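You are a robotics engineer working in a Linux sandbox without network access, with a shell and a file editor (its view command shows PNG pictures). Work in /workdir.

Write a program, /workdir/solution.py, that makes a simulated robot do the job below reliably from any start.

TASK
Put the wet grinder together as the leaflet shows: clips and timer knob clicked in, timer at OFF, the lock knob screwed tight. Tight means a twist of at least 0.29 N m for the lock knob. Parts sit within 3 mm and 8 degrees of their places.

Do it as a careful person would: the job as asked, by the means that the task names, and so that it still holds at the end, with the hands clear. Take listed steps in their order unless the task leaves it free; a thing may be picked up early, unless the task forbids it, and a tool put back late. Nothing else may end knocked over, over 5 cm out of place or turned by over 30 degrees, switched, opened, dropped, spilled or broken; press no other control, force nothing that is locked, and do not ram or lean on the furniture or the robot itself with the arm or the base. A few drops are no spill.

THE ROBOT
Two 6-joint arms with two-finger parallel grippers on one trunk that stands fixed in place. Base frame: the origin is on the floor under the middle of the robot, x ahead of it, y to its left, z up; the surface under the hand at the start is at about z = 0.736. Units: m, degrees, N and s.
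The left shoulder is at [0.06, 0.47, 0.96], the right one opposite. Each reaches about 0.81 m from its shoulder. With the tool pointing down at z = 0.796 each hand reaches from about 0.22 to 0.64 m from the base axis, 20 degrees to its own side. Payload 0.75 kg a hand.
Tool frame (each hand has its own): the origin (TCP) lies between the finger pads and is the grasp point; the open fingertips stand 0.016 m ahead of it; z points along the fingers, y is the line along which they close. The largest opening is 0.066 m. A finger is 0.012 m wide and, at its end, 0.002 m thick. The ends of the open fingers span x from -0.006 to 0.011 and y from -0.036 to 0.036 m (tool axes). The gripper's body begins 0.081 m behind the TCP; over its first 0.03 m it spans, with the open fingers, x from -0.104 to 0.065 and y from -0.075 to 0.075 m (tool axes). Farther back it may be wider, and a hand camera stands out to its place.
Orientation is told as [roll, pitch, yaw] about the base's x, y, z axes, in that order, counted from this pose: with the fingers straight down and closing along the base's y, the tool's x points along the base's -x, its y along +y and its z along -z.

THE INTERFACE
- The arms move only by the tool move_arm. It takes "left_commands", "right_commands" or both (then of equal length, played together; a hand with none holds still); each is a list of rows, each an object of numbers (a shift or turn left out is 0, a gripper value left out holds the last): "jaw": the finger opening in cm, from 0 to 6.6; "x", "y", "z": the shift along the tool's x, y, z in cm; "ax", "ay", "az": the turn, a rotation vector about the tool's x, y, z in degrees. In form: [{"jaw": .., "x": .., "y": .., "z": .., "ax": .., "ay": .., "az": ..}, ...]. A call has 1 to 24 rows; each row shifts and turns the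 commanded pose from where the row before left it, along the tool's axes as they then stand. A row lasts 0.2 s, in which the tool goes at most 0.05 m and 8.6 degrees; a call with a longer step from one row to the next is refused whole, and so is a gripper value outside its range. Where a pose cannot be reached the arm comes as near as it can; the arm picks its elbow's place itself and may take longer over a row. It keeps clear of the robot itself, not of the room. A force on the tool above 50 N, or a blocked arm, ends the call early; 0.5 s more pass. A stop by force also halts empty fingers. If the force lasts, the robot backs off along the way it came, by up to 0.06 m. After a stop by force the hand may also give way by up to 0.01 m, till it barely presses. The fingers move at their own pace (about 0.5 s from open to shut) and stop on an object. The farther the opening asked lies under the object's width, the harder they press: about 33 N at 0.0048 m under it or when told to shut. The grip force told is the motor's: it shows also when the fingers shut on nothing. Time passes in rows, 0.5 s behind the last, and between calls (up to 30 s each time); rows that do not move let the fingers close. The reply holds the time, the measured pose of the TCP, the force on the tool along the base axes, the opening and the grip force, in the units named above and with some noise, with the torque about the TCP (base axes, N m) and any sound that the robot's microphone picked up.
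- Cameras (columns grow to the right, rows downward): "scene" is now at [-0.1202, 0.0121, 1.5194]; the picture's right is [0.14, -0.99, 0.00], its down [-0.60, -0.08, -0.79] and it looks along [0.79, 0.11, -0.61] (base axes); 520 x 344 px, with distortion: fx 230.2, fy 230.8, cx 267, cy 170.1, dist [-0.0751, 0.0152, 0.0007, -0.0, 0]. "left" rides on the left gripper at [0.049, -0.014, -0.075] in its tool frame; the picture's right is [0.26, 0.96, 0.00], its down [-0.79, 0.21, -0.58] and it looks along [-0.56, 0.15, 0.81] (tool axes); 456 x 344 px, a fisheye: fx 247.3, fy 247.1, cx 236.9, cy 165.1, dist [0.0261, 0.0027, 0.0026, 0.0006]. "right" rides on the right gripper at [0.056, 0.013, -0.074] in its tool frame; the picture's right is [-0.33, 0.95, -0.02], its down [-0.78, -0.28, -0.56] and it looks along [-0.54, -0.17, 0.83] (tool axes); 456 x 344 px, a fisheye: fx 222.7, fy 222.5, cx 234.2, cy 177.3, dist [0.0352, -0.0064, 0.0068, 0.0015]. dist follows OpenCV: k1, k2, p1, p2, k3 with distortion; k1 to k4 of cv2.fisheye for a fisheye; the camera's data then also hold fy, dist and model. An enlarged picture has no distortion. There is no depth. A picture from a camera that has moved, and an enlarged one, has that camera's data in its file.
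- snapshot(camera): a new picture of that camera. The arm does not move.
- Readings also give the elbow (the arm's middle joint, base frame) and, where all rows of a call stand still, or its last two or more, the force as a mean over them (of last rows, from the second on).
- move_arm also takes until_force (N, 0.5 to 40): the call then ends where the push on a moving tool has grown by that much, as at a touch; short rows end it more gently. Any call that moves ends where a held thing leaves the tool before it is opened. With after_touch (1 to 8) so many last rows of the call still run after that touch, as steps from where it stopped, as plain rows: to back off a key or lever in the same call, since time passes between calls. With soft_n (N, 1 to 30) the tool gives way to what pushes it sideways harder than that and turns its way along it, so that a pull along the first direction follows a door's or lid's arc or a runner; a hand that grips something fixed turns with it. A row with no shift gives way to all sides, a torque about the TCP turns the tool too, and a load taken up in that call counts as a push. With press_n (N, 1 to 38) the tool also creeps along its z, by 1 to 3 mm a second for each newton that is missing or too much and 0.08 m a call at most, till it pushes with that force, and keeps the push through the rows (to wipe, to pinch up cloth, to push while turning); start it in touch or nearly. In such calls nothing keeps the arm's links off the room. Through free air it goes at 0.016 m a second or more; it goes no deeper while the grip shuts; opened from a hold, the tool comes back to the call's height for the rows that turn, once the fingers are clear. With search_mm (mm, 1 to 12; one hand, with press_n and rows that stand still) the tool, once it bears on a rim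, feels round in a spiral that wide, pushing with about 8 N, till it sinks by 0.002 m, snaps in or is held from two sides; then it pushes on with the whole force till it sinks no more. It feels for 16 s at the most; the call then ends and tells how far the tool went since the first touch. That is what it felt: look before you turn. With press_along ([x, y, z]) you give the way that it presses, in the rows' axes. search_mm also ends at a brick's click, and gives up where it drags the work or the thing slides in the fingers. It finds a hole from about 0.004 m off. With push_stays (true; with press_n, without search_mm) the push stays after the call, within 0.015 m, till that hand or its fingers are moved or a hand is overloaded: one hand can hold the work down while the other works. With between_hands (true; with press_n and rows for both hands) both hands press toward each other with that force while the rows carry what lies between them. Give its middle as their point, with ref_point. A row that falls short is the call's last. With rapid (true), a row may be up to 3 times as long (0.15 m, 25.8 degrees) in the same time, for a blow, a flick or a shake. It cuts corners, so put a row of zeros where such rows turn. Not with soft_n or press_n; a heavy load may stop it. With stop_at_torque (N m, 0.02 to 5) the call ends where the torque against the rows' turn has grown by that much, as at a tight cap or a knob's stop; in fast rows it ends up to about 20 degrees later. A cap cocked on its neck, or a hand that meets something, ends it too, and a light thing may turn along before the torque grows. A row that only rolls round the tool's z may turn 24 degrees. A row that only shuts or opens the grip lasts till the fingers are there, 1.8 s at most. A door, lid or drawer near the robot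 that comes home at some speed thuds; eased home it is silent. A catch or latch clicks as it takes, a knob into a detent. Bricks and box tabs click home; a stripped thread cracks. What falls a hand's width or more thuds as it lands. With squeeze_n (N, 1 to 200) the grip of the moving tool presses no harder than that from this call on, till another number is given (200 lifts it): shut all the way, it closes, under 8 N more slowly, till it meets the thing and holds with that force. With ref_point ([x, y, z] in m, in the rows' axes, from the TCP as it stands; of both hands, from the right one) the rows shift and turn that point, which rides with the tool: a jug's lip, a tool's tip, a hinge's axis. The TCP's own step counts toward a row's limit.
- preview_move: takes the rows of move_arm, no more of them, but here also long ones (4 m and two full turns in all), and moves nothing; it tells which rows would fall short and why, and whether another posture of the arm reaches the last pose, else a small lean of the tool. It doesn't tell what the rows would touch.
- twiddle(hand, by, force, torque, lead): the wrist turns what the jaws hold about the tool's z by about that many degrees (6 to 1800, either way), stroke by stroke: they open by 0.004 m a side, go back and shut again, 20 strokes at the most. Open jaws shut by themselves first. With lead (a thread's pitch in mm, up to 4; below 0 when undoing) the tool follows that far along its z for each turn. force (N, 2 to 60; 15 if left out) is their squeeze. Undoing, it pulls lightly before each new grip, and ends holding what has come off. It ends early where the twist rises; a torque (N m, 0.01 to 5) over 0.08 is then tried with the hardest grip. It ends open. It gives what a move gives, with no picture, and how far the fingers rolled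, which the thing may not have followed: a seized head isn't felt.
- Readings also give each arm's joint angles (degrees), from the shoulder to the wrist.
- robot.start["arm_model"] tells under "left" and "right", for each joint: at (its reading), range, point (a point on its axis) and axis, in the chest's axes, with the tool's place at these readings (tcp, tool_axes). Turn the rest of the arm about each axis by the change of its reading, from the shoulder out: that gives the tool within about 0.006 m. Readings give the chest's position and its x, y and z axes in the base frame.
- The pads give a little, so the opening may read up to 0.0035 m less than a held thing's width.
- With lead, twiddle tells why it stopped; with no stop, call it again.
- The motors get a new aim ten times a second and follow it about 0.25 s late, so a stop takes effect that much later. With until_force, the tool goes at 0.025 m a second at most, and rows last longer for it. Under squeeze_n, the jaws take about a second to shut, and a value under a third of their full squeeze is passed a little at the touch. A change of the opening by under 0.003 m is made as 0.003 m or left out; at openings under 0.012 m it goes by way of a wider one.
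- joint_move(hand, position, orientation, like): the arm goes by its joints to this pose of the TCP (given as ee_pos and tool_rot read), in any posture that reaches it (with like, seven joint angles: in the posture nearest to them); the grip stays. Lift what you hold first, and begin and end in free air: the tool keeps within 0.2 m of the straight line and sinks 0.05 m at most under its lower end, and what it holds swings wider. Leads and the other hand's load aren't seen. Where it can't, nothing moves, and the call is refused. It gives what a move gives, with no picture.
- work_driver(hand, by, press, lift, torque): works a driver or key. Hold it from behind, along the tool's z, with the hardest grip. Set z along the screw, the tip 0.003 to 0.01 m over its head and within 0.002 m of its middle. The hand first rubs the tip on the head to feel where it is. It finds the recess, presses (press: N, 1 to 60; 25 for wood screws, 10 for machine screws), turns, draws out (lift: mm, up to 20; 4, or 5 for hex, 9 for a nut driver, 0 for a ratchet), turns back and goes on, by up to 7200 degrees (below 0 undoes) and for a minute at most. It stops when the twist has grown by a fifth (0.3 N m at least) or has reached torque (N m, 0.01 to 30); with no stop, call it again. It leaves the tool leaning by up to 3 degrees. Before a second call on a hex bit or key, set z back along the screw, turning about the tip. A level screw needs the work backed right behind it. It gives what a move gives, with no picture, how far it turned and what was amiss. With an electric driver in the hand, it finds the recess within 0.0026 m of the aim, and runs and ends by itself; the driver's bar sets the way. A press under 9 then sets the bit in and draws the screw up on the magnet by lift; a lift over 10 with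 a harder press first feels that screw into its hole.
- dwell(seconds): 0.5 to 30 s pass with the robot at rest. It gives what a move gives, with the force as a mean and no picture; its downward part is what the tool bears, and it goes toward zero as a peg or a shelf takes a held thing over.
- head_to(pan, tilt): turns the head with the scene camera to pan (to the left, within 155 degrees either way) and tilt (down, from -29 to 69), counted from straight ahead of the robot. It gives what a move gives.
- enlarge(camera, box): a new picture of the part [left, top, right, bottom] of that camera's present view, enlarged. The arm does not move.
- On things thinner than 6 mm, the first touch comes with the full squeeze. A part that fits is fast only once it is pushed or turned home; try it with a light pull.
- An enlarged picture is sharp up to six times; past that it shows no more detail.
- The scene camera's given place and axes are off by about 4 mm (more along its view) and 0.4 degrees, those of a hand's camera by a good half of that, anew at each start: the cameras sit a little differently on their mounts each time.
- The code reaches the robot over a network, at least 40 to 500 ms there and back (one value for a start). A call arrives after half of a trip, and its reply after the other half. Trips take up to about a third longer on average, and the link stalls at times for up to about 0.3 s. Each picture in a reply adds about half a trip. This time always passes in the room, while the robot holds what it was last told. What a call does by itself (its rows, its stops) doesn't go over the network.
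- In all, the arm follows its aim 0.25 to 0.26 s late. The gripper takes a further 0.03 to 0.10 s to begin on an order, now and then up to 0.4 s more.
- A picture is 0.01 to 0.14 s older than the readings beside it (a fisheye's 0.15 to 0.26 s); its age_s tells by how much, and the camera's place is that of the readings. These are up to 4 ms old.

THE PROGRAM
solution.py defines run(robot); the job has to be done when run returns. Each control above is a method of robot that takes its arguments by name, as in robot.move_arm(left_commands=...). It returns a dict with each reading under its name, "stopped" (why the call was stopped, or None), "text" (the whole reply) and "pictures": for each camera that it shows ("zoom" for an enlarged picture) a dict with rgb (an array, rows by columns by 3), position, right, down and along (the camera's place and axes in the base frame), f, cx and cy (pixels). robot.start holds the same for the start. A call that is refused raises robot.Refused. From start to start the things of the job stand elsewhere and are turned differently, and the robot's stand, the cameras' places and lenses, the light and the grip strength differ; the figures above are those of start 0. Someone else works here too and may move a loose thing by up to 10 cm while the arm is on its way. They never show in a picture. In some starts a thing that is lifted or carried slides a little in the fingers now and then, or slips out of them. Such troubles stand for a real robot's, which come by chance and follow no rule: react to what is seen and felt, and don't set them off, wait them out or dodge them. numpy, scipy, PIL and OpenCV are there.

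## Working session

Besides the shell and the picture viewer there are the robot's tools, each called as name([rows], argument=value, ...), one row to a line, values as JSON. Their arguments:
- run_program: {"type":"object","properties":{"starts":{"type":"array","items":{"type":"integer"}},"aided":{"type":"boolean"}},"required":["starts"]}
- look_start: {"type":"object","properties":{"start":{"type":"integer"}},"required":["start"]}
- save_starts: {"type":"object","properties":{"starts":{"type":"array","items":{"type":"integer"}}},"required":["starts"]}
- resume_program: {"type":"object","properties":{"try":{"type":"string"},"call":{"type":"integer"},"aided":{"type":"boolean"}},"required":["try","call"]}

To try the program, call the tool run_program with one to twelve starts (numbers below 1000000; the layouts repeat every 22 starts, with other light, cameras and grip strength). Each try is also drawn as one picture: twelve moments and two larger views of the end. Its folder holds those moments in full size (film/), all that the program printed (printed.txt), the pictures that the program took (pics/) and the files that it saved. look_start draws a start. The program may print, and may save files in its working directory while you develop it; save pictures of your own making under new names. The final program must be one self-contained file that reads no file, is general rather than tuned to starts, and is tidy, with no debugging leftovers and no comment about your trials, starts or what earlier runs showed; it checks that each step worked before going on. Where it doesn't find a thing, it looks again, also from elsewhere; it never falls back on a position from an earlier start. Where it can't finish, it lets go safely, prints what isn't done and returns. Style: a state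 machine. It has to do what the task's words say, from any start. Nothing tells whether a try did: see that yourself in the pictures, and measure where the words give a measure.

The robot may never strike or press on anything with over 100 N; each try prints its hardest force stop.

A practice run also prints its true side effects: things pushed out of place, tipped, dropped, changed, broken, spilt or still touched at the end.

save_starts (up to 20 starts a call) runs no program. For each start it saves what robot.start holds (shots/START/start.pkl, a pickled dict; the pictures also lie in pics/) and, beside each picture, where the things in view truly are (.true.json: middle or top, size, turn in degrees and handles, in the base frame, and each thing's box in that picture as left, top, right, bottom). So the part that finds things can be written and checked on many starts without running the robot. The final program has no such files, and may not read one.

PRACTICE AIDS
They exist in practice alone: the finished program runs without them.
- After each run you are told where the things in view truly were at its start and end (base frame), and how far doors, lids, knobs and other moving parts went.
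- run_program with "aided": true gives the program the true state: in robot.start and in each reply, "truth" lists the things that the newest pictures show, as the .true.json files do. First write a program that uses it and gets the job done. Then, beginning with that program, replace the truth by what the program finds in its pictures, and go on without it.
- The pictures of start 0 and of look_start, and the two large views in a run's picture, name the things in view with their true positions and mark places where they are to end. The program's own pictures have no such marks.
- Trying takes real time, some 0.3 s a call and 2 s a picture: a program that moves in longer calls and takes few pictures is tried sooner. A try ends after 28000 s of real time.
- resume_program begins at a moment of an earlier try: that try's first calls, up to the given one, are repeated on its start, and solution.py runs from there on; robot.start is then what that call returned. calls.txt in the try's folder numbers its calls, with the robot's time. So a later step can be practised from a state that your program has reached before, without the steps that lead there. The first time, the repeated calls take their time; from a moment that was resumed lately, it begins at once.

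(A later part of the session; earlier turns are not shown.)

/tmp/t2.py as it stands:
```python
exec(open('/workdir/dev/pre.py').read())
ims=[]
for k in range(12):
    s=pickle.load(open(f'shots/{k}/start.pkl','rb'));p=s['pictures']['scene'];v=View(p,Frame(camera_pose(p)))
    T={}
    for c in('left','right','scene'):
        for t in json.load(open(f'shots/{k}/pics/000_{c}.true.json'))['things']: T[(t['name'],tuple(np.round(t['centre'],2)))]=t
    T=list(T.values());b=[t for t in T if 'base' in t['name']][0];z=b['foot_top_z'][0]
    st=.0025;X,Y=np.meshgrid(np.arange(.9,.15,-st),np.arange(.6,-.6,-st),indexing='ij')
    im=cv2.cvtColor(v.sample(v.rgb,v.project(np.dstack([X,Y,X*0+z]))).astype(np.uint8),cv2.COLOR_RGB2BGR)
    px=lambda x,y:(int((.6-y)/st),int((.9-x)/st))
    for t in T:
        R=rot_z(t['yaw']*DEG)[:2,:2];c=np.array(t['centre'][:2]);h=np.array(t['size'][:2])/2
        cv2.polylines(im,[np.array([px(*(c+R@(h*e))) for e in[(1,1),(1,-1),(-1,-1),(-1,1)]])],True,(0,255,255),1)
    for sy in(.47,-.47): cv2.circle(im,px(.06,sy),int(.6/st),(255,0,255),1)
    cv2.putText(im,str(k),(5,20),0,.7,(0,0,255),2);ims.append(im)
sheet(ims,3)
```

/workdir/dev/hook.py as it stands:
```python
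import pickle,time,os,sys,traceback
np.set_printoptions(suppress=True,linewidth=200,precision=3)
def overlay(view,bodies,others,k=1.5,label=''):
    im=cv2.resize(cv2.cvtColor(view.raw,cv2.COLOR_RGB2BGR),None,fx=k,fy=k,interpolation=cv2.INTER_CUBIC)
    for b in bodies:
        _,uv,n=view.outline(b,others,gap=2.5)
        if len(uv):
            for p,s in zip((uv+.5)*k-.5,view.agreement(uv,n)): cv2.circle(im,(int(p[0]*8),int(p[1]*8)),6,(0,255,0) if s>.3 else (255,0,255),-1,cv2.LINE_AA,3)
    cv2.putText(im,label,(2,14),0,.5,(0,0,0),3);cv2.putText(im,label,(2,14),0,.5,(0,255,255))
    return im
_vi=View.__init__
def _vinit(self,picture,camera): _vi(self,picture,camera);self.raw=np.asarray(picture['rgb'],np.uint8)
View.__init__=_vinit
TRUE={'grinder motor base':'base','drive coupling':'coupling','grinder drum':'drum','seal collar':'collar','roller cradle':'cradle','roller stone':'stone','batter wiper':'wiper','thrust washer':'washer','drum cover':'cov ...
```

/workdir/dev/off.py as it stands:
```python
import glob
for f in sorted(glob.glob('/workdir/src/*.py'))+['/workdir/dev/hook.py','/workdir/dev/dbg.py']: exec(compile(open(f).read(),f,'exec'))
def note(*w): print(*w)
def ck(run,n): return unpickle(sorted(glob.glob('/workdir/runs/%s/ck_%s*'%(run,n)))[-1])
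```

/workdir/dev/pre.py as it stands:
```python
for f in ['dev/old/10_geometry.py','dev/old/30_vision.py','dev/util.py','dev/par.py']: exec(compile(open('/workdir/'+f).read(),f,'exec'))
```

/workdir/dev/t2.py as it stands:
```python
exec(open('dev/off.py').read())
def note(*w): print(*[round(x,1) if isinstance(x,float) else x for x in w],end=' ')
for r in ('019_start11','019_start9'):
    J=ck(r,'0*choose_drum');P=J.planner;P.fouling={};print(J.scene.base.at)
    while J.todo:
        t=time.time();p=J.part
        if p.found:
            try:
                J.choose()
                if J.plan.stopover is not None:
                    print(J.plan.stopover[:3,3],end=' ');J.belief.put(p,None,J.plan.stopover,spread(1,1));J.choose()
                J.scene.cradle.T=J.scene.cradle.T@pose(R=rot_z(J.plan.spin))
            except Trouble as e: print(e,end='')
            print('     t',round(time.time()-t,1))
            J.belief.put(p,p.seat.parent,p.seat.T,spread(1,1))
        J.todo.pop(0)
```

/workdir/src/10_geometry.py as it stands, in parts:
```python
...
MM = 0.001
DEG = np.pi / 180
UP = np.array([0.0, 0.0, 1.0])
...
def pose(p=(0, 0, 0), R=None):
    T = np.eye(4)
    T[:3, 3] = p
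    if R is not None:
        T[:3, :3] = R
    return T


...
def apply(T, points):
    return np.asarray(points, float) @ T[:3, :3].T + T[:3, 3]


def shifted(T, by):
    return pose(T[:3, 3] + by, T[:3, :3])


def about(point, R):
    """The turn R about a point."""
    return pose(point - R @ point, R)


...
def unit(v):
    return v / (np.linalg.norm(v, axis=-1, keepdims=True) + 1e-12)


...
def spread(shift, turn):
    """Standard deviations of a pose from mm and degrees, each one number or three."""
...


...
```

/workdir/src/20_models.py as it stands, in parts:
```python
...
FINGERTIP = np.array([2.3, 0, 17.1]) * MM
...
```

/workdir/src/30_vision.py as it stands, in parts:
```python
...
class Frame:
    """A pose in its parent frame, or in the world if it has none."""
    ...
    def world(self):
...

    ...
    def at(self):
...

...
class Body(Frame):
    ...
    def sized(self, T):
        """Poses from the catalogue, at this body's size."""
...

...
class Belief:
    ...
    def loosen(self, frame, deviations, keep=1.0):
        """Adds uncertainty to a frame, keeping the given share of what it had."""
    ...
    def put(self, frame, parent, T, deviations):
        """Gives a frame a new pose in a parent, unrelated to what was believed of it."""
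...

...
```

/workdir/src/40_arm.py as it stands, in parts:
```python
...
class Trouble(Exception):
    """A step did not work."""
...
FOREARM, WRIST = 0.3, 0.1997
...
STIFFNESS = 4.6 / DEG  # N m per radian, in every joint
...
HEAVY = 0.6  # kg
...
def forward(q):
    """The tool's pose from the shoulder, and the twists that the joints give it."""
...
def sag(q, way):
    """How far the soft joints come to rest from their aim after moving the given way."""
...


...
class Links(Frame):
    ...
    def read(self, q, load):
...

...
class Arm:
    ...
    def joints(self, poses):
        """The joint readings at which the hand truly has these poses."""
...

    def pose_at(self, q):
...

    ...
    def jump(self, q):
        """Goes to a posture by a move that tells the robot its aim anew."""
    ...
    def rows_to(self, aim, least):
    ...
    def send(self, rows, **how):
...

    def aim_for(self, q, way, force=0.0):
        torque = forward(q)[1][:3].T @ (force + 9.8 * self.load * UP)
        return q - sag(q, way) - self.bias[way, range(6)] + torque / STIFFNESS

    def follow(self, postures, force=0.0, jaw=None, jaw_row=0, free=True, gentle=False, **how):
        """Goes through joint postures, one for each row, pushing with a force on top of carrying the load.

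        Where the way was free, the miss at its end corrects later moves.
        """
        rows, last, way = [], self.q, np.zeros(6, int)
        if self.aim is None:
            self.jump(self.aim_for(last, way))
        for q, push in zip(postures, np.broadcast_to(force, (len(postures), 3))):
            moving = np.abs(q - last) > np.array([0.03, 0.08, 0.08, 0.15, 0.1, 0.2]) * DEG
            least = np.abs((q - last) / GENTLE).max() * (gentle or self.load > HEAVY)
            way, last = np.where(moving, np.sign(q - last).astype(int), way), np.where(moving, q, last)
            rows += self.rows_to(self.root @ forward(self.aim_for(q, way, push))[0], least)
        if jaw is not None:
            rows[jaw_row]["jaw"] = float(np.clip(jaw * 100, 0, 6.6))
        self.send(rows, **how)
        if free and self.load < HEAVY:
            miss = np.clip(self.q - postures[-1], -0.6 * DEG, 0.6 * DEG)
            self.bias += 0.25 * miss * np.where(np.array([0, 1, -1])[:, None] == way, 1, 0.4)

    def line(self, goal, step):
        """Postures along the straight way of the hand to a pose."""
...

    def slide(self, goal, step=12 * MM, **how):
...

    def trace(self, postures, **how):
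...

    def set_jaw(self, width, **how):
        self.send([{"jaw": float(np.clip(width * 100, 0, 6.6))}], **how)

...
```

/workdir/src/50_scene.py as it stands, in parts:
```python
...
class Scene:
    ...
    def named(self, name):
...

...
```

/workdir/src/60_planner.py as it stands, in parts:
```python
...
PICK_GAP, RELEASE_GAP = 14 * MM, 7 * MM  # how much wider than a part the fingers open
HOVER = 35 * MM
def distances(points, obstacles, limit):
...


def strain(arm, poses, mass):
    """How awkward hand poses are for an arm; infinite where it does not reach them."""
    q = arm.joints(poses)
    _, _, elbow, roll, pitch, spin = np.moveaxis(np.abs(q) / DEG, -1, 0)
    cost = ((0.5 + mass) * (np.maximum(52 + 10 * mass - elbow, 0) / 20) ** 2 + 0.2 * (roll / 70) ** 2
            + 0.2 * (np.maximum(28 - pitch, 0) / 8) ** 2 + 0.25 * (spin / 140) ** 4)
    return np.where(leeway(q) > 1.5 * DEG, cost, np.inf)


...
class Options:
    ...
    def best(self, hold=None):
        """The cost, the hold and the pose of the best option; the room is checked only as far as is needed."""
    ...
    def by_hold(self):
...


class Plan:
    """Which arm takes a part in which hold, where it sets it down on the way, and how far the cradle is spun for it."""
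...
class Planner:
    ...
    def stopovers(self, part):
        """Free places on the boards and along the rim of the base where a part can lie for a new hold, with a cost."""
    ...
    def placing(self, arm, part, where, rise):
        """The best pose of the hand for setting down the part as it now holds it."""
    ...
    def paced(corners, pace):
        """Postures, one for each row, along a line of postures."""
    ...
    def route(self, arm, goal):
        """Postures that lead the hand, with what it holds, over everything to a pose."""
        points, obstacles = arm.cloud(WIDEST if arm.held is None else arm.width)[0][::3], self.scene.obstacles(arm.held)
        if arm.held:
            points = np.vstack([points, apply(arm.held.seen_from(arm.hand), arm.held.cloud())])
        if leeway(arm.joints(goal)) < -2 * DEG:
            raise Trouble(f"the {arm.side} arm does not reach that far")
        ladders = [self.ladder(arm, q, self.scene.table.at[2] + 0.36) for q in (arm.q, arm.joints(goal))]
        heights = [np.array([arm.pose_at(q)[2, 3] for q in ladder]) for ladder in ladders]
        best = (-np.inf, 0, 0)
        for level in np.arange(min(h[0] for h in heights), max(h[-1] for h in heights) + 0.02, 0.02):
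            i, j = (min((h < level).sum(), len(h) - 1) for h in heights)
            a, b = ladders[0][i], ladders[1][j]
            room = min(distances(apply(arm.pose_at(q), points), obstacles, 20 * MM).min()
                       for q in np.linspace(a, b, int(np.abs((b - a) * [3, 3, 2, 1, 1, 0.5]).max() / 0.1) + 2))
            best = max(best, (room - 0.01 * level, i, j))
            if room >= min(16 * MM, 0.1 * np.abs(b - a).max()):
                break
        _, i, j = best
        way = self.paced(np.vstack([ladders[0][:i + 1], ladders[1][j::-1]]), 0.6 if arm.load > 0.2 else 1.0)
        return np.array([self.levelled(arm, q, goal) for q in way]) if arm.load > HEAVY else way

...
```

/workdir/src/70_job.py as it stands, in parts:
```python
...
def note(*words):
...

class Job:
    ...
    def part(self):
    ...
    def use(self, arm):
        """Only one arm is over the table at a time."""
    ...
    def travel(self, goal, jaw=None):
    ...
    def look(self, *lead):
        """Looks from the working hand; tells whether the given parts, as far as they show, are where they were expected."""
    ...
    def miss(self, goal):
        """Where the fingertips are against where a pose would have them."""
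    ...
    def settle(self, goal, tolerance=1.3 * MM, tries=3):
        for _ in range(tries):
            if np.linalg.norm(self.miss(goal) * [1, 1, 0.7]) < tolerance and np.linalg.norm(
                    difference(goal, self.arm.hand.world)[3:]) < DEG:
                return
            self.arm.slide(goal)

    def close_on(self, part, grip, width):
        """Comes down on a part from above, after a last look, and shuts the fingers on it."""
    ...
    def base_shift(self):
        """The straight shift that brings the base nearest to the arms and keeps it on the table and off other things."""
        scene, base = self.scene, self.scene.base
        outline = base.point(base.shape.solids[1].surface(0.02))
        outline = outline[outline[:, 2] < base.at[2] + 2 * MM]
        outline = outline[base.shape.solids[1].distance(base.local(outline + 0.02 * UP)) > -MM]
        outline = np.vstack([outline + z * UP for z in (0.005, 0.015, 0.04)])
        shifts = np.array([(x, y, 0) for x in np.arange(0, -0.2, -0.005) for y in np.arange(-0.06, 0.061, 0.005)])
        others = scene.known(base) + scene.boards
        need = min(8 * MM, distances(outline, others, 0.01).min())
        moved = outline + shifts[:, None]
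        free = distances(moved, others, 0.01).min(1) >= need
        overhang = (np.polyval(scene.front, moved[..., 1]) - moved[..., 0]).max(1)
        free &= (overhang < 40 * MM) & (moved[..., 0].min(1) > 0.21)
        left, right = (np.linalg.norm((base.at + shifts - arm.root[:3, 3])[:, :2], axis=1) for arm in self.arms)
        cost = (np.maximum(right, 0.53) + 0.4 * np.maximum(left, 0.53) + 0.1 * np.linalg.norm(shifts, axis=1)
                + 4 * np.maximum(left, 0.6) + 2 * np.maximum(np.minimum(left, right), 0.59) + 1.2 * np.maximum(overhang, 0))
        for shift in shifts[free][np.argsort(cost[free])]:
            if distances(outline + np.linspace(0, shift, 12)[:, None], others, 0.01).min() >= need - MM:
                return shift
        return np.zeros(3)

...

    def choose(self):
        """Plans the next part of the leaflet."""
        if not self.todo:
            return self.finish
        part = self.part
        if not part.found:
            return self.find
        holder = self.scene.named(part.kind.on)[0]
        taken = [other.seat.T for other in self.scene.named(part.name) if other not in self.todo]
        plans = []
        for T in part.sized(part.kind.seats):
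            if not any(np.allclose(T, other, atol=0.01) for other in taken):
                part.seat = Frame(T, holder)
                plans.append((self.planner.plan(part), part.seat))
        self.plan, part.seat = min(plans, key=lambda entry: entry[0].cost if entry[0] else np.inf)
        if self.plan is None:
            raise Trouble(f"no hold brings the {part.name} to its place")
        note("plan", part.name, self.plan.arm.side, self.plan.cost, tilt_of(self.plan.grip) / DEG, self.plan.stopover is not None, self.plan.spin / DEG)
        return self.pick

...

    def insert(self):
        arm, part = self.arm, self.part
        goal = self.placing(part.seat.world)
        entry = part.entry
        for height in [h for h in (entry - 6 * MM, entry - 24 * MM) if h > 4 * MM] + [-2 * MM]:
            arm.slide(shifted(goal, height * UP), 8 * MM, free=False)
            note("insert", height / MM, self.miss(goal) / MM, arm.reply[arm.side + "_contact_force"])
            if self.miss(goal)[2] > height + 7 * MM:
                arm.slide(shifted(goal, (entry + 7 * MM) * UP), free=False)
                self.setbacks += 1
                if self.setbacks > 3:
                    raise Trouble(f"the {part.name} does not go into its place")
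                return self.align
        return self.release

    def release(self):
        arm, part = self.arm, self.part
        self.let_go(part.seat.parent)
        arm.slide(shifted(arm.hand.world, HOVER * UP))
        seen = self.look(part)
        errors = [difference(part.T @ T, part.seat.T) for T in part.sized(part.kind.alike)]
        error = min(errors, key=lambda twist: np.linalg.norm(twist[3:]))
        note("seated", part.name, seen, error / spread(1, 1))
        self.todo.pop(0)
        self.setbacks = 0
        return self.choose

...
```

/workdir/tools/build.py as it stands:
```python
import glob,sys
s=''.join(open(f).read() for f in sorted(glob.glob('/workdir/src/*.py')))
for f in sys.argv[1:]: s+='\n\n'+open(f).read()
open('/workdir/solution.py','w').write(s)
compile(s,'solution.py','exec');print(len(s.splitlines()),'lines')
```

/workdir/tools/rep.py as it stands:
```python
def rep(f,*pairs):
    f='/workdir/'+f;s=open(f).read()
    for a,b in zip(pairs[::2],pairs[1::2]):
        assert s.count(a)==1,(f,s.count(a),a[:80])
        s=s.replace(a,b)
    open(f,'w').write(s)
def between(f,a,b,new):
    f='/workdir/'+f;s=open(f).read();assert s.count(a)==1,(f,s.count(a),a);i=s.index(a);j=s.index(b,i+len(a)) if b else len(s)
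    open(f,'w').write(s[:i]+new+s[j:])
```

```bash
cd /workdir && ls runs/025_start11/ck_1*; grep -h "pulled\|shift\|stopped" runs/025*/log.txt | cut -c1-120; cat > /tmp/x.py <<'EOF'
RESUME='/workdir/runs/025_start11/ck_109_insert_drum.pkl'
def AFTER(J):
    arm=J.arm;part=J.part
    def tr(qs,**k):
        z=arm.hand.at.copy();s=''
        try: arm.trace(np.array(qs),free=False,**k)
        except Trouble as t: s=str(t)[36:80]
        print(((arm.hand.at-z)/MM).round(),arm.force,(arm.q/DEG).round()[[1,2]],None if arm.aim is None else round((arm.aim[2,3]-arm.reply['left_ee_pos'][2])/MM),s)
    go=lambda d,st:tr(arm.line(shifted(arm.hand.world,d),st))
    def raw(dz,n):
        z=arm.hand.at.copy();s=''
        try: arm.send(arm.rows_to(shifted(arm.aim,dz*UP),n))
        except Trouble as t: s=str(t)[36:80];arm.jump(arm.aim_for(arm.q,np.zeros(6,int)))
        print('raw',((arm.hand.at-z)/MM).round(),arm.force,round((arm.aim[2,3]-arm.reply['left_ee_pos'][2])/MM),s)
    T=arm.hand.world;q=arm.q
    tr([q+np.array([0,-.1,-.1,0,.2,0])*DEG])
    tr([q+np.array([0,-.1*k,-k,0,1.1*k,0])*DEG for k in range(1,14)])
    tr([q+np.array([0,-.1*k,-k,0,1.1*k,0])*DEG for k in range(12,3,-1)])
    tr([q+np.array([0,-.1*k,-k,0,1.1*k,0])*DEG for k in range(6,14)])
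    tr(arm.line(T,.005));J.settle(T,MM)
    go(-.125*UP,.008)
    q=arm.q
    for f in (10,20,30,40,50): tr([q]*2,force=-f*UP)
    print(J.miss(J.placing(part.seat.world)))
    tr([q]*2,force=-15*UP);tr([q]*8,force=-np.linspace(15,48,8)[:,None]*UP)
EOF
python tools/build.py dev/hook.py dev/dbg.py /tmp/x.py
```

```text
runs/025_start11/ck_102_insert_drum.pkl
runs/025_start11/ck_105_align_drum.pkl
runs/025_start11/ck_109_insert_drum.pkl
runs/025_start11/ck_113_recover_drum.pkl
30 47s shift [-0.15, 0.04, 0.0]
40 69s pulled [-0.15, 0.04, 0.0] [-0.066, 0.016, 0.0] 0.011 [-3.8, -0.2, -0.7]
42 72s pulled [-0.085, 0.025, 0.0] [0.0, 0.0, 0.0] 0.011 [-8.0, -1.5, 1.5]
44 75s pulled [-0.085, 0.025, 0.0] [0.0, -0.0, 0.0] 0.011 [-7.8, -2.1, 2.0]
46 77s pulled [-0.085, 0.025, 0.0] [0.0, -0.0, 0.0] 0.011 [-7.2, -1.2, 0.8]
48 80s pulled [-0.085, 0.025, 0.0] [0.0, -0.0, 0.0] 0.011 [-6.7, -1.6, 1.1]
51 84s shift [-0.085, 0.025, 0.0]
59 99s pulled [-0.085, 0.025, 0.0] [-0.065, 0.02, 0.0] 0.011 [-10.6, -5.5, 1.4]
62 104s pulled [-0.02, 0.005, 0.0] [-0.017, 0.004, -0.0] 0.011 [-1.2, 2.7, -0.8]
65 109s shift [0.0, -0.0, 0.0]
113 205s TROUBLE the left arm was stopped: stopped in row 12 (left hand): the arm was blocked; the commanded pose is now
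30 42s shift [-0.085, 0.01, 0.0]
39 60s pulled [-0.085, 0.01, 0.0] [-0.049, -0.007, 0.0] 0.012 [4.8, 1.7, 2.6]
42 65s pulled [-0.04, 0.015, 0.0] [-0.021, 0.0, 0.0] 0.012 [2.8, 2.7, -0.8]
45 70s pulled [-0.015, 0.015, 0.0] [0.0, 0.0, 0.0] 0.012 [-7.5, -6.2, 0.2]
48 74s pulled [-0.015, 0.015, 0.0] [0.0, 0.0, 0.0] 0.012 [-9.7, -12.0, 1.5]
51 78s pulled [-0.015, 0.015, 0.0] [0.0, 0.0, -0.0] 0.012 [0.2, -0.8, 4.8]
54 82s shift [-0.015, 0.015, 0.0]
61 93s pulled [-0.015, 0.015, 0.0] [0.0, -0.0, -0.0] 0.012 [6.3, 10.0, 1.5]
64 98s pulled [-0.015, 0.015, 0.0] [0.0, -0.0, -0.0] 0.012 [1.6, 3.1, 3.0]
67 102s pulled [-0.025, 0.01, 0.0] [-0.007, -0.001, 0.0] 0.012 [0.1, -2.3, -2.6]
70 107s pulled [-0.02, 0.01, 0.0] [-0.003, -0.001, -0.0] 0.012 [3.3, 3.4, 0.2]
73 112s pulled [-0.015, 0.01, 0.0] [-0.001, -0.0, 0.0] 0.012 [2.5, 3.8, 1.0]
76 115s shift [-0.015, 0.01, 0.0]
83 126s pulled [-0.015, 0.01, 0.0] [0.0, -0.0, -0.0] 0.012 [4.7, 5.0, -0.2]
86 130s pulled [-0.015, 0.01, 0.0] [0.0, -0.0, 0.0] 0.012 [4.6, 4.7, 0.8]
89 135s pulled [-0.015, 0.01, 0.0] [0.0, -0.0, 0.0] 0.012 [1.4, -1.6, -6.1]
92 139s pulled [-0.02, 0.005, 0.0] [-0.007, -0.003, 0.0] 0.012 [1.5, -0.4, -4.5]
95 143s pulled [-0.01, 0.01, 0.0] [0.0, -0.0, -0.0] 0.012 [1.4, -0.8, -2.6]
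98 146s shift [-0.01, 0.01, 0.0]
130 221s TROUBLE the left arm was stopped: stopped in row 12 (left hand): the force on the tool passed its limit at 50 N
1997 lines
```

resume_program(try="025_start11", call=109)

```text
start 11: the program ran to its end; ended at 231 s after 16 calls; force stops 0; side effects: wg drum is still touched; picture: runs/026_start11/film.png
truly, at the start (base frame, m): grinder motor base middle [0.596, -0.011, 0.853], turned -83.0 degrees; drive coupling middle [0.359, -0.193, 0.76], turned 165.0 degrees; grinder drum middle [0.48, 0.319, 0.799], turned -44.0 degrees; seal collar middle [0.349, -0.269, 0.759], turned 68.0 degrees; roller cradle middle [0.651, -0.256, 0.786], turned -149.0 degrees; roller stone middle [0.52, -0.213, 0.782], turned 90.0 degrees; batter wiper middle [0.603, -0.367, 0.776], turned -175.0 degrees; roller stone middle [0.519, -0.306, 0.782], turned 90.0 degrees; batter wiper middle [0.516, -0.383, 0.776], turned -80.0 degrees; thrust washer middle [0.374, -0.339, 0.759], turned -29.0 degrees; drum cover middle [0.725, 0.28, 0.767], turned -136.0 degrees; axle clip middle [0.45, -0.187, 0.759], turned 94.0 degrees; axle clip middle [0.416, -0.228, 0.759], turned 102.0 degrees; lock knob middle [0.354, -0.398, 0.768], turned -10.0 degrees; timer knob middle [0.431, -0.374, 0.766], turned 67.0 degrees; parts board middle [0.518, -0.302, 0.752], turned -90.0 degrees
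truly, at the end (base frame, m): grinder motor base middle [0.452, 0.025, 0.853], turned -82.0 degrees; drive coupling middle [0.472, 0.028, 0.832], turned 80.0 degrees; grinder drum middle [0.472, 0.029, 0.882], turned -56.0 degrees; seal collar middle [0.349, -0.269, 0.759], turned 68.0 degrees; roller cradle middle [0.651, -0.256, 0.786], turned -149.0 degrees; roller stone middle [0.52, -0.213, 0.782], turned 90.0 degrees; batter wiper middle [0.603, -0.367, 0.776], turned -175.0 degrees; roller stone middle [0.519, -0.306, 0.782], turned 90.0 degrees; batter wiper middle [0.516, -0.383, 0.776], turned -80.0 degrees; pressure sleeve middle [0.614, 0.384, 0.765], turned 67.0 degrees; thrust washer middle [0.374, -0.339, 0.759], turned -29.0 degrees; drum cover middle [0.725, 0.28, 0.767], turned -136.0 degrees; axle clip middle [0.45, -0.187, 0.759], turned 94.0 degrees; axle clip middle [0.416, -0.228, 0.759], turned 102.0 degrees; lock knob middle [0.354, -0.398, 0.768], turned -10.0 degrees; timer knob middle [0.431, -0.374, 0.766], turned 67.0 degrees
[-0. -0.  0.] [  0.6  -1.2 -20. ] [32. 58.] 62 
[-7.  9. 67.] [  6.5  -6.2 -20.3] [32. 45.] 69 
[  7.  -8. -44.] [ 10.2 -10.9  -1.3] [32. 54.] 32 
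[-9.  8. 46.] [  5.8  -6.8 -20.3] [32. 45.] 67 
[ 10. -10. -63.] [ 3.1 -5.2 -0.6] [32. 57.] 25 
[   1.   -3. -117.] [ 1.1 -1.7 -3.6] [37. 72.] 23 
[-0. -0. -0.] [ 1.   0.7 -5.2] [37. 72.] 24 
[-0.  0. -1.] [-9.9 10.3  0.8] [37. 72.] 6 
[ 0. -0. -0.] [ 9.4 -8.9  9.4] [37. 72.] 1 
[ 0.  0. -0.] [  9.2 -10.   16.8] [37. 72.] -16 
[-0.  0. -0.] [ 16.9 -18.2  26.2] [37. 73.] -35 
[ 0.005 -0.004 -0.001]
[ 0. -1.  0.] [-15.4  18.1   0. ] [37. 72.] 8 
[-1.  1. -0.] [ 18.4 -18.3  25.4] [37. 73.] -36 
left: ['drum']
```

```bash
cd /workdir
cat > /tmp/e.py <<'EOF'
from rep import *
rep('src/40_arm.py','''        torque = forward(q)[1][:3].T @ (force + 9.8 * self.load * UP)
        return q - sag(q, way) - self.bias[way, range(6)] + torque / STIFFNESS
''','''        torque = forward(q)[1][:3].T @ (force + 9.8 * self.load * UP)
        return q - sag(q, way) - self.bias[way, range(6)] + (torque + 0.16 * way * np.abs(torque)) / STIFFNESS
''','if free and self.load < HEAVY:','if free:')
between('src/60_planner.py','        way = self.paced(np.vstack([ladders[0][:i + 1]',None,'''        if arm.load < HEAVY:
            return self.paced(np.vstack([ladders[0][:i + 1], ladders[1][j::-1]]), 0.6 if arm.load > 0.2 else 1.0)
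        way = self.paced(np.vstack([ladders[0][:i + 1], self.stair(ladders[0][i], ladders[1][j], ladders[1][0])]), 0.5)
        return np.array([self.levelled(arm, q, goal) for q in way])

    @staticmethod
    def stair(start, above, goal):
        """A way outward that first raises the forearm and then lowers the whole arm, which strains it least."""
        foot = start + (above - start) * np.clip((start[2] - 70 * DEG) / max(start[2] - above[2], DEG), 0, 1)
        top = goal.copy()
        top[1:3] = np.minimum(foot, goal)[1:3] - 0.6 * DEG
        top[4] += (goal - top).sum()
        return foot, top, goal

    @staticmethod
    def levelled(arm, q, goal):
        """The posture with the wrist set so that the hand leans as much as at its goal and a load stays level."""
        T = arm.pose_at(q)
        upright = cv2.Rodrigues(np.cross(T[:3, :3] @ goal[2, :3], UP))[0]
        return np.r_[q[:3], arm.joints(about(apply(T, -WRIST * UP), upright) @ T)[3:]]
''')
rep('src/60_planner.py','((0.5 + mass) * (np.maximum(52 + 10 * mass - elbow, 0) / 20) ** 2 + 0.2 * (roll / 70) ** 2\n','(0.5 * (np.maximum(52 + 10 * mass - elbow, 0) / 20) ** 2 + mass * (np.maximum(56 - elbow, 0) / 10) ** 2\n            + 0.2 * (roll / 70) ** 2')
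rep('src/60_planner.py','** 2            + 0.2','** 2 + 0.2')
between('src/70_job.py','        for shift in shifts[free][np.argsort','    def choose','''        free &= cost < cost[np.linalg.norm(shifts, axis=1).argmin()] - 0.02 * self.pulls
        for shift in shifts[free][np.argsort(cost[free])]:
            if distances(outline + np.linspace(0, shift, 12)[:, None], others, 0.01).min() >= need - MM:
                return shift if np.linalg.norm(shift) > 12 * MM else None

    def pull_base(self):
        """Draws the base by its shaft toward the table's edge, where the hands can reach down into the drum."""
        self.pulls += 1
        base, shift = self.scene.base, self.base_shift()
        note("shift", shift)
        if shift is None or self.pulls > 3:
            return self.choose
        own = np.array([hold.cost for hold in base.kind.holds])
        choices = []
        for arm in self.arms:
            options = self.planner.options(arm, base, base.world, 2 * PICK_GAP, HOVER, own + 0.3 * (arm is not self.arm))
            options.cost += 4 * (1 - (options.poses[..., :3, 1] @ unit(shift)) ** 2) + strain(arm, pose(shift) @ options.poses, 0)
            choices.append(Plan(options.best()[0], arm, base, *options.best()[1:]))
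        plan = min(choices, key=lambda choice: choice.cost)
        self.use(plan.arm)
        arm = self.arm
        self.close_on(base, plan.grip, plan.width)
        drag = 12.0
        for _ in range(5):
            step = shift * min(1, 0.06 / np.linalg.norm(shift))
            before = apply(arm.hand.world, FINGERTIP)
            goal = shifted(arm.hand.world, step)
            goal[2, 3] = (base.world @ plan.grip)[2, 3]
            arm.push(goal, drag * unit(step) + 4 * UP, 4 * MM, gentle=True)
            arm.relax()
            moved = (apply(arm.hand.world, FINGERTIP) - before) * [1, 1, 0]
            drag = np.clip(drag + 0.7 * (step - moved) @ unit(step) / MM, 5, 30)
            lost = arm.width < plan.width - 5 * MM
            base.T = shifted(base.T, moved / (1 + lost))
            self.belief.loosen(base, spread([4, 4, 0] + lost * np.abs(moved) / (3 * MM), (0, 0, 3)))
            self.look(base)
            note("pulled", shift, moved, drag)
            shift = self.base_shift()
            if lost or shift is None:
                break
        arm.set_jaw(plan.width + 2 * PICK_GAP)
        self.belief.loosen(base, spread((0.5, 0.5, 0), (0, 0, 0.3)))
        arm.slide(shifted(arm.hand.world, 0.02 * UP - 0.07 * arm.hand.world[:3, 2]), 25 * MM)
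        self.look(base)
        return self.pull_base

''')
rep('src/40_arm.py','''    def set_jaw(''','''    def push(self, goal, force, step, **how):
        """Moves in touch with something; a stop by force only ends the move."""
        postures = self.line(goal, step) if np.shape(goal) == (4, 4) else goal
        try:
            self.trace(postures, force=force, free=False, **how)
        except Trouble as trouble:
            note(str(trouble)[:80])
            if self.aim is not None:
                raise

    def relax(self, **how):
        self.follow(np.array([self.q] * 2), free=False, **how)

    def set_jaw(''')
rep('src/70_job.py','''                return
            self.arm.slide(goal)
''','''                return
            self.correct(goal)

    def correct(self, goal):
        self.travel(goal) if self.arm.load > HEAVY else self.arm.slide(goal)
''','''                break
            self.arm.slide(goal)
''','''                break
            self.correct(goal)
''')
between('src/70_job.py','    def insert(self):','    def release','''    def insert(self):
        arm, part = self.arm, self.part
        goal = self.placing(part.seat.world)
        for height in [part.entry - 26 * MM] * int(part.entry > 40 * MM) + [0]:
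            arm.push(shifted(goal, (height - 2 * MM) * UP), -2 * UP, 5 * MM if height or part.entry < 40 * MM else 9 * MM)
            note("insert", height / MM, self.miss(goal) / MM, arm.force)
            if self.miss(goal)[2] > height + (10 if height else 5) * MM:
                arm.push(shifted(goal, (part.entry + 7 * MM) * UP), 0, 6 * MM)
                self.setbacks += 1
                if self.setbacks > 2:
                    raise Trouble(f"the {part.name} does not go into its place")
                return self.align
        return self.release

''')
EOF
PYTHONPATH=tools python /tmp/e.py; echo "STOP=lambda s,p:p=='clip' and s=='insert'" > /tmp/x.py; python tools/build.py dev/hook.py dev/dbg.py /tmp/x.py; sed -i 's/019_/025_/g' dev/t2.py; python dev/t2.py
```

```text
1996 lines
[0.468 0.031 0.741]
plan drum left 1.4 155.0 False 0.0      t 0.2
plan collar right 1.3 145.0 False 0.0      t 0.8
plan cradle right 0.9 145.0 False 0.0      t 1.7
no hold brings the stone to its place     t 3.1
no hold brings the stone to its place     t 1.6
no hold brings the clip to its place     t 2.9
no hold brings the clip to its place     t 1.5
plan wiper right 2.8 165.0 False 0.0      t 0.5
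plan wiper right 2.4 165.0 False -120.0      t 0.3
plan washer right 1.3 150.0 False 0.0      t 0.7
plan lock knob right 2.7 150.0 False 0.0      t 0.1
plan cover left 3.2 145.0 False 0.0      t 0.8
plan timer knob right 0.5 165.0 False 0.0      t 0.5Traceback (most recent call last):
  File "/workdir/dev/t2.py", line 4, in <module>
    J=ck(r,'0*choose_drum');P=J.planner;P.fouling={};print(J.scene.base.at)
  File "<string>", line 4, in ck
IndexError: list index out of range
```

```bash
cd /workdir && sed -i "s/'0\*choose/'*choose/" dev/t2.py; cat > /tmp/a.py <<'EOF'
exec(open('dev/off.py').read())
np.set_printoptions(linewidth=400)
J=ck('025_start11','*choose_drum');P=J.planner;P.fouling={}
def sh(p,c): return {round(np.degrees(np.arctan2(h.T[0,2],-h.T[2,2]))):round(float(x),1) for h,x in zip(p.kind.holds,c) if np.isfinite(x)}
for p in J.todo[:7]:
    p.seat=Frame(p.sized(p.kind.seats)[J.scene.named(p.name).index(p)],J.scene.named(p.kind.on)[0])
    if p.kind.on=='cradle' and J.scene.named(p.name).index(p)==0:
      for arm in J.arms:
        own=np.array([h.cost for h in p.kind.holds])
        t=P.options(arm,p,p.world,PICK_GAP,HOVER,0*own).by_hold();print(p.name,arm.side,'take',sh(p,t))
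        o=P.options(arm,p,p.seat.world,RELEASE_GAP,p.entry+.007,0*own,J.scene.base.at);print('seat',sh(p,o.by_hold()))
        o=P.options(arm,p,shifted(p.seat.world,.01*UP),RELEASE_GAP,p.entry-.003,0*own,J.scene.base.at);print('seat+10',sh(p,o.by_hold()))
      S=P.stopovers(p);print(np.unique(np.array([w[:3,3] for _,w in S]).round(2),axis=0)[::3].tolist())
    J.belief.put(p,p.seat.parent,p.seat.T,spread(1,1))
EOF
python /tmp/a.py
```

```text
stone left take {}
seat {-9: 7.0, -6: 5.9, -3: 3.8, 0: 3.8, 9: 9.3}
seat+10 {-24: 3.1, -21: 2.4, -18: 2.8, -15: 3.0, -12: 3.4, -9: 3.3, -6: 1.8, -3: 1.4, 0: 1.3, 3: 0.9, 6: 1.8, 9: 4.0, 12: 6.4, 15: 4.9, 18: 4.1, 21: 3.2, 24: 3.3}
stone right take {-24: 0.2, -21: 0.1, -18: 0.1, -15: 0.1, -12: 0.0, -9: 0.0, -6: 0.0, -3: 0.0, 0: 0.0, 3: 0.0, 6: 0.0, 9: 0.1, 12: 0.1, 15: 0.1, 18: 0.1, 21: 0.2, 24: 0.2}
seat {}
seat+10 {-21: 8.0, 9: 8.8, 24: 5.7}
[[0.44, 0.22, 0.78], [0.44, 0.32, 0.78], [0.47, 0.29, 0.78], [0.5, 0.26, 0.78], [0.53, 0.26, 0.78], [0.56, 0.26, 0.78]]
clip left take {}
seat {-32: 4.4, -28: 4.2, -12: 2.3, -8: 1.2, -4: 2.1, 12: 4.6}
seat+10 {-36: 2.6, -32: 2.6, -28: 3.3, -12: 2.4, -8: 0.6, -4: 0.2, 0: 0.4, 4: 0.7, 8: 1.1, 12: 1.8}
clip right take {-100: 2.3, -96: 0.9, -92: 0.2, -88: 0.2, -84: 0.9, -80: 2.2, 80: 2.3, 84: 1.0, 88: 0.3, 92: 0.4, 96: 1.1, 100: 2.5}
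seat {}
seat+10 {-4: 7.1, 0: 6.5, 4: 3.3, 8: 4.1}
[[0.31, 0.09, 0.83], [0.32, 0.05, 0.83], [0.32, 0.08, 0.83], [0.33, -0.22, 0.76], [0.33, -0.19, 0.76], [0.33, -0.03, 0.83], [0.33, -0.0, 0.83], [0.33, 0.03, 0.83], [0.33, 0.06, 0.83], [0.33, 0.09, 0.83], [0.33, 0.12, 0.83], [0.34, -0.2, 0.76], [0.34, -0.07, 0.83], [0.34, -0.04, 0.83], [0.34, -0.01, 0.83], [0.34, 0.02, 0.83], [0.34, 0.05, 0.83], [0.34, 0.08, 0.83], [0.34, 0.11, 0.83], [0.35, -0.22, 0.76], [0.35, -0.19, 0.76], [0.35, -0.06, 0.83], [0.35, -0.03, 0.83], [0.35, 0.0, 0.83], [0.35, 0.03, 0.83], [0.35, 0.06, 0.83], [0.35, 0.1, 0.83], [0.36, -0.23, 0.76], [0.36, -0.19, 0.76], [0.36, -0.08, 0.83], [0.36, -0.05, 0.83], [0.36, -0.02, 0.83], [0.36, 0.11, 0.83], [0.37, -0.23, 0.76], [0.37, -0.18, 0.76], [0.37, -0.07, 0.83], [0.37, -0.02, 0.83], [0.37, 0.1, 0.83], [0.38, -0.23, 0.76], [0.38, -0.2, 0.76], [0.38, -0.09, 0.83], [0.38, -0.06, 0.83], [0.38, -0.03, 0.83], [0.38, 0.1, 0.83], [0.39, -0.2, 0.76], [0.39, -0.07, 0.83], [0.4, -0.18, 0.76], [0.4, -0.07, 0.83], [0.41, -0.2, 0.76], [0.41, -0.08, 0.83], [0.41, -0.05, 0.83], [0.51, 0.13, 0.83], [0.52, 0.13, 0.83], [0.53, 0.12, 0.83], [0.53, 0.15, 0.83], [0.54, -0.04, 0.83], [0.54, 0.13, 0.83], [0.55, -0.04, 0.83], [0.55, 0.12, 0.83], [0.56, -0.05, 0.83], [0.56, -0.02, 0.83], [0.57, -0.03, 0.83], [0.58, -0.03, 0.83]]
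```

run_program(starts=[9], aided=true)

```text
start 9: the program ran to its end; ended at 312 s after 174 calls; force stops 0; side effects: wg clip0 is still touched; picture: runs/027_start9/film.png
truly, at the start (base frame, m): grinder motor base middle [0.464, -0.025, 0.851], turned -105.0 degrees; drive coupling middle [0.319, -0.24, 0.756], turned 156.0 degrees; grinder drum middle [0.374, 0.299, 0.795], turned -61.0 degrees; seal collar middle [0.306, -0.312, 0.755], turned 138.0 degrees; roller cradle middle [0.594, -0.287, 0.783], turned 132.0 degrees; roller stone middle [0.469, -0.258, 0.778], turned 94.0 degrees; batter wiper middle [0.614, -0.399, 0.772], turned 120.0 degrees; roller stone middle [0.475, -0.333, 0.779], turned 80.0 degrees; batter wiper middle [0.425, -0.375, 0.772], turned 2.0 degrees; thrust washer middle [0.301, -0.396, 0.755], turned -64.0 degrees; drum cover middle [0.64, 0.259, 0.763], turned -22.0 degrees; axle clip middle [0.368, -0.277, 0.762], turned 25.0 degrees; axle clip middle [0.404, -0.306, 0.762], turned 40.0 degrees; lock knob middle [0.331, -0.439, 0.765], turned 145.0 degrees; timer knob middle [0.365, -0.399, 0.763], turned -122.0 degrees; parts board middle [0.474, -0.347, 0.747], turned -86.0 degrees
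truly, at the end (base frame, m): grinder motor base middle [0.38, -0.016, 0.851], turned -106.0 degrees; drive coupling middle [0.401, -0.022, 0.83], turned -131.0 degrees; grinder drum middle [0.401, -0.021, 0.881], turned -56.0 degrees; seal collar middle [0.401, -0.022, 0.89], turned 95.0 degrees; roller cradle middle [0.402, -0.022, 0.89], turned -112.0 degrees; roller stone middle [0.386, -0.063, 0.878], turned 68.0 degrees; batter wiper middle [0.614, -0.399, 0.772], turned 120.0 degrees; roller stone middle [0.42, 0.021, 0.878], turned 68.0 degrees; batter wiper middle [0.426, -0.375, 0.772], turned 2.0 degrees; pressure sleeve middle [0.509, 0.346, 0.76], turned -59.0 degrees; thrust washer middle [0.301, -0.396, 0.755], turned -64.0 degrees; drum cover middle [0.64, 0.259, 0.763], turned -22.0 degrees; axle clip middle [0.382, -0.094, 0.914], turned 75.0 degrees; axle clip middle [0.405, -0.306, 0.762], turned 40.0 degrees; lock knob middle [0.331, -0.439, 0.765], turned 145.0 degrees; timer knob middle [0.365, -0.399, 0.763], turned -122.0 degrees
left: ['clip']
```

```bash
cd /workdir && wc -l src/*.py dev/*.py tools/*.py && ls runs | tail -5
```

```text
   275 src/10_geometry.py
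   171 src/20_models.py
   368 src/30_vision.py
   257 src/40_arm.py
   273 src/50_scene.py
   235 src/60_planner.py
   333 src/70_job.py
    67 dev/ba.py
    40 dev/base0.py
    39 dev/cal.py
    23 dev/col.py
    63 dev/dbg.py
    61 dev/dims.py
    21 dev/e1.py
    25 dev/e10.py
    35 dev/e2.py
    25 dev/e3.py
    34 dev/e4.py
    26 dev/e5.py
    10 dev/e6.py
    16 dev/e7.py
    40 dev/e8.py
    31 dev/e9.py
    56 dev/fing.py
    14 dev/hook.py
    84 dev/kin.py
    27 dev/kmod.py
    27 dev/lag.py
    18 dev/lag2.py
     4 dev/off.py
    63 dev/par.py
     1 dev/pre.py
    22 dev/t1.py
    16 dev/t2.py
    30 dev/util.py
     5 tools/build.py
     4 tools/calls.py
     6 tools/f.py
    14 tools/mont.py
    16 tools/plot.py
     9 tools/rep.py
  2884 total
024_start9
025_start11
025_start9
026_start11
027_start9
```

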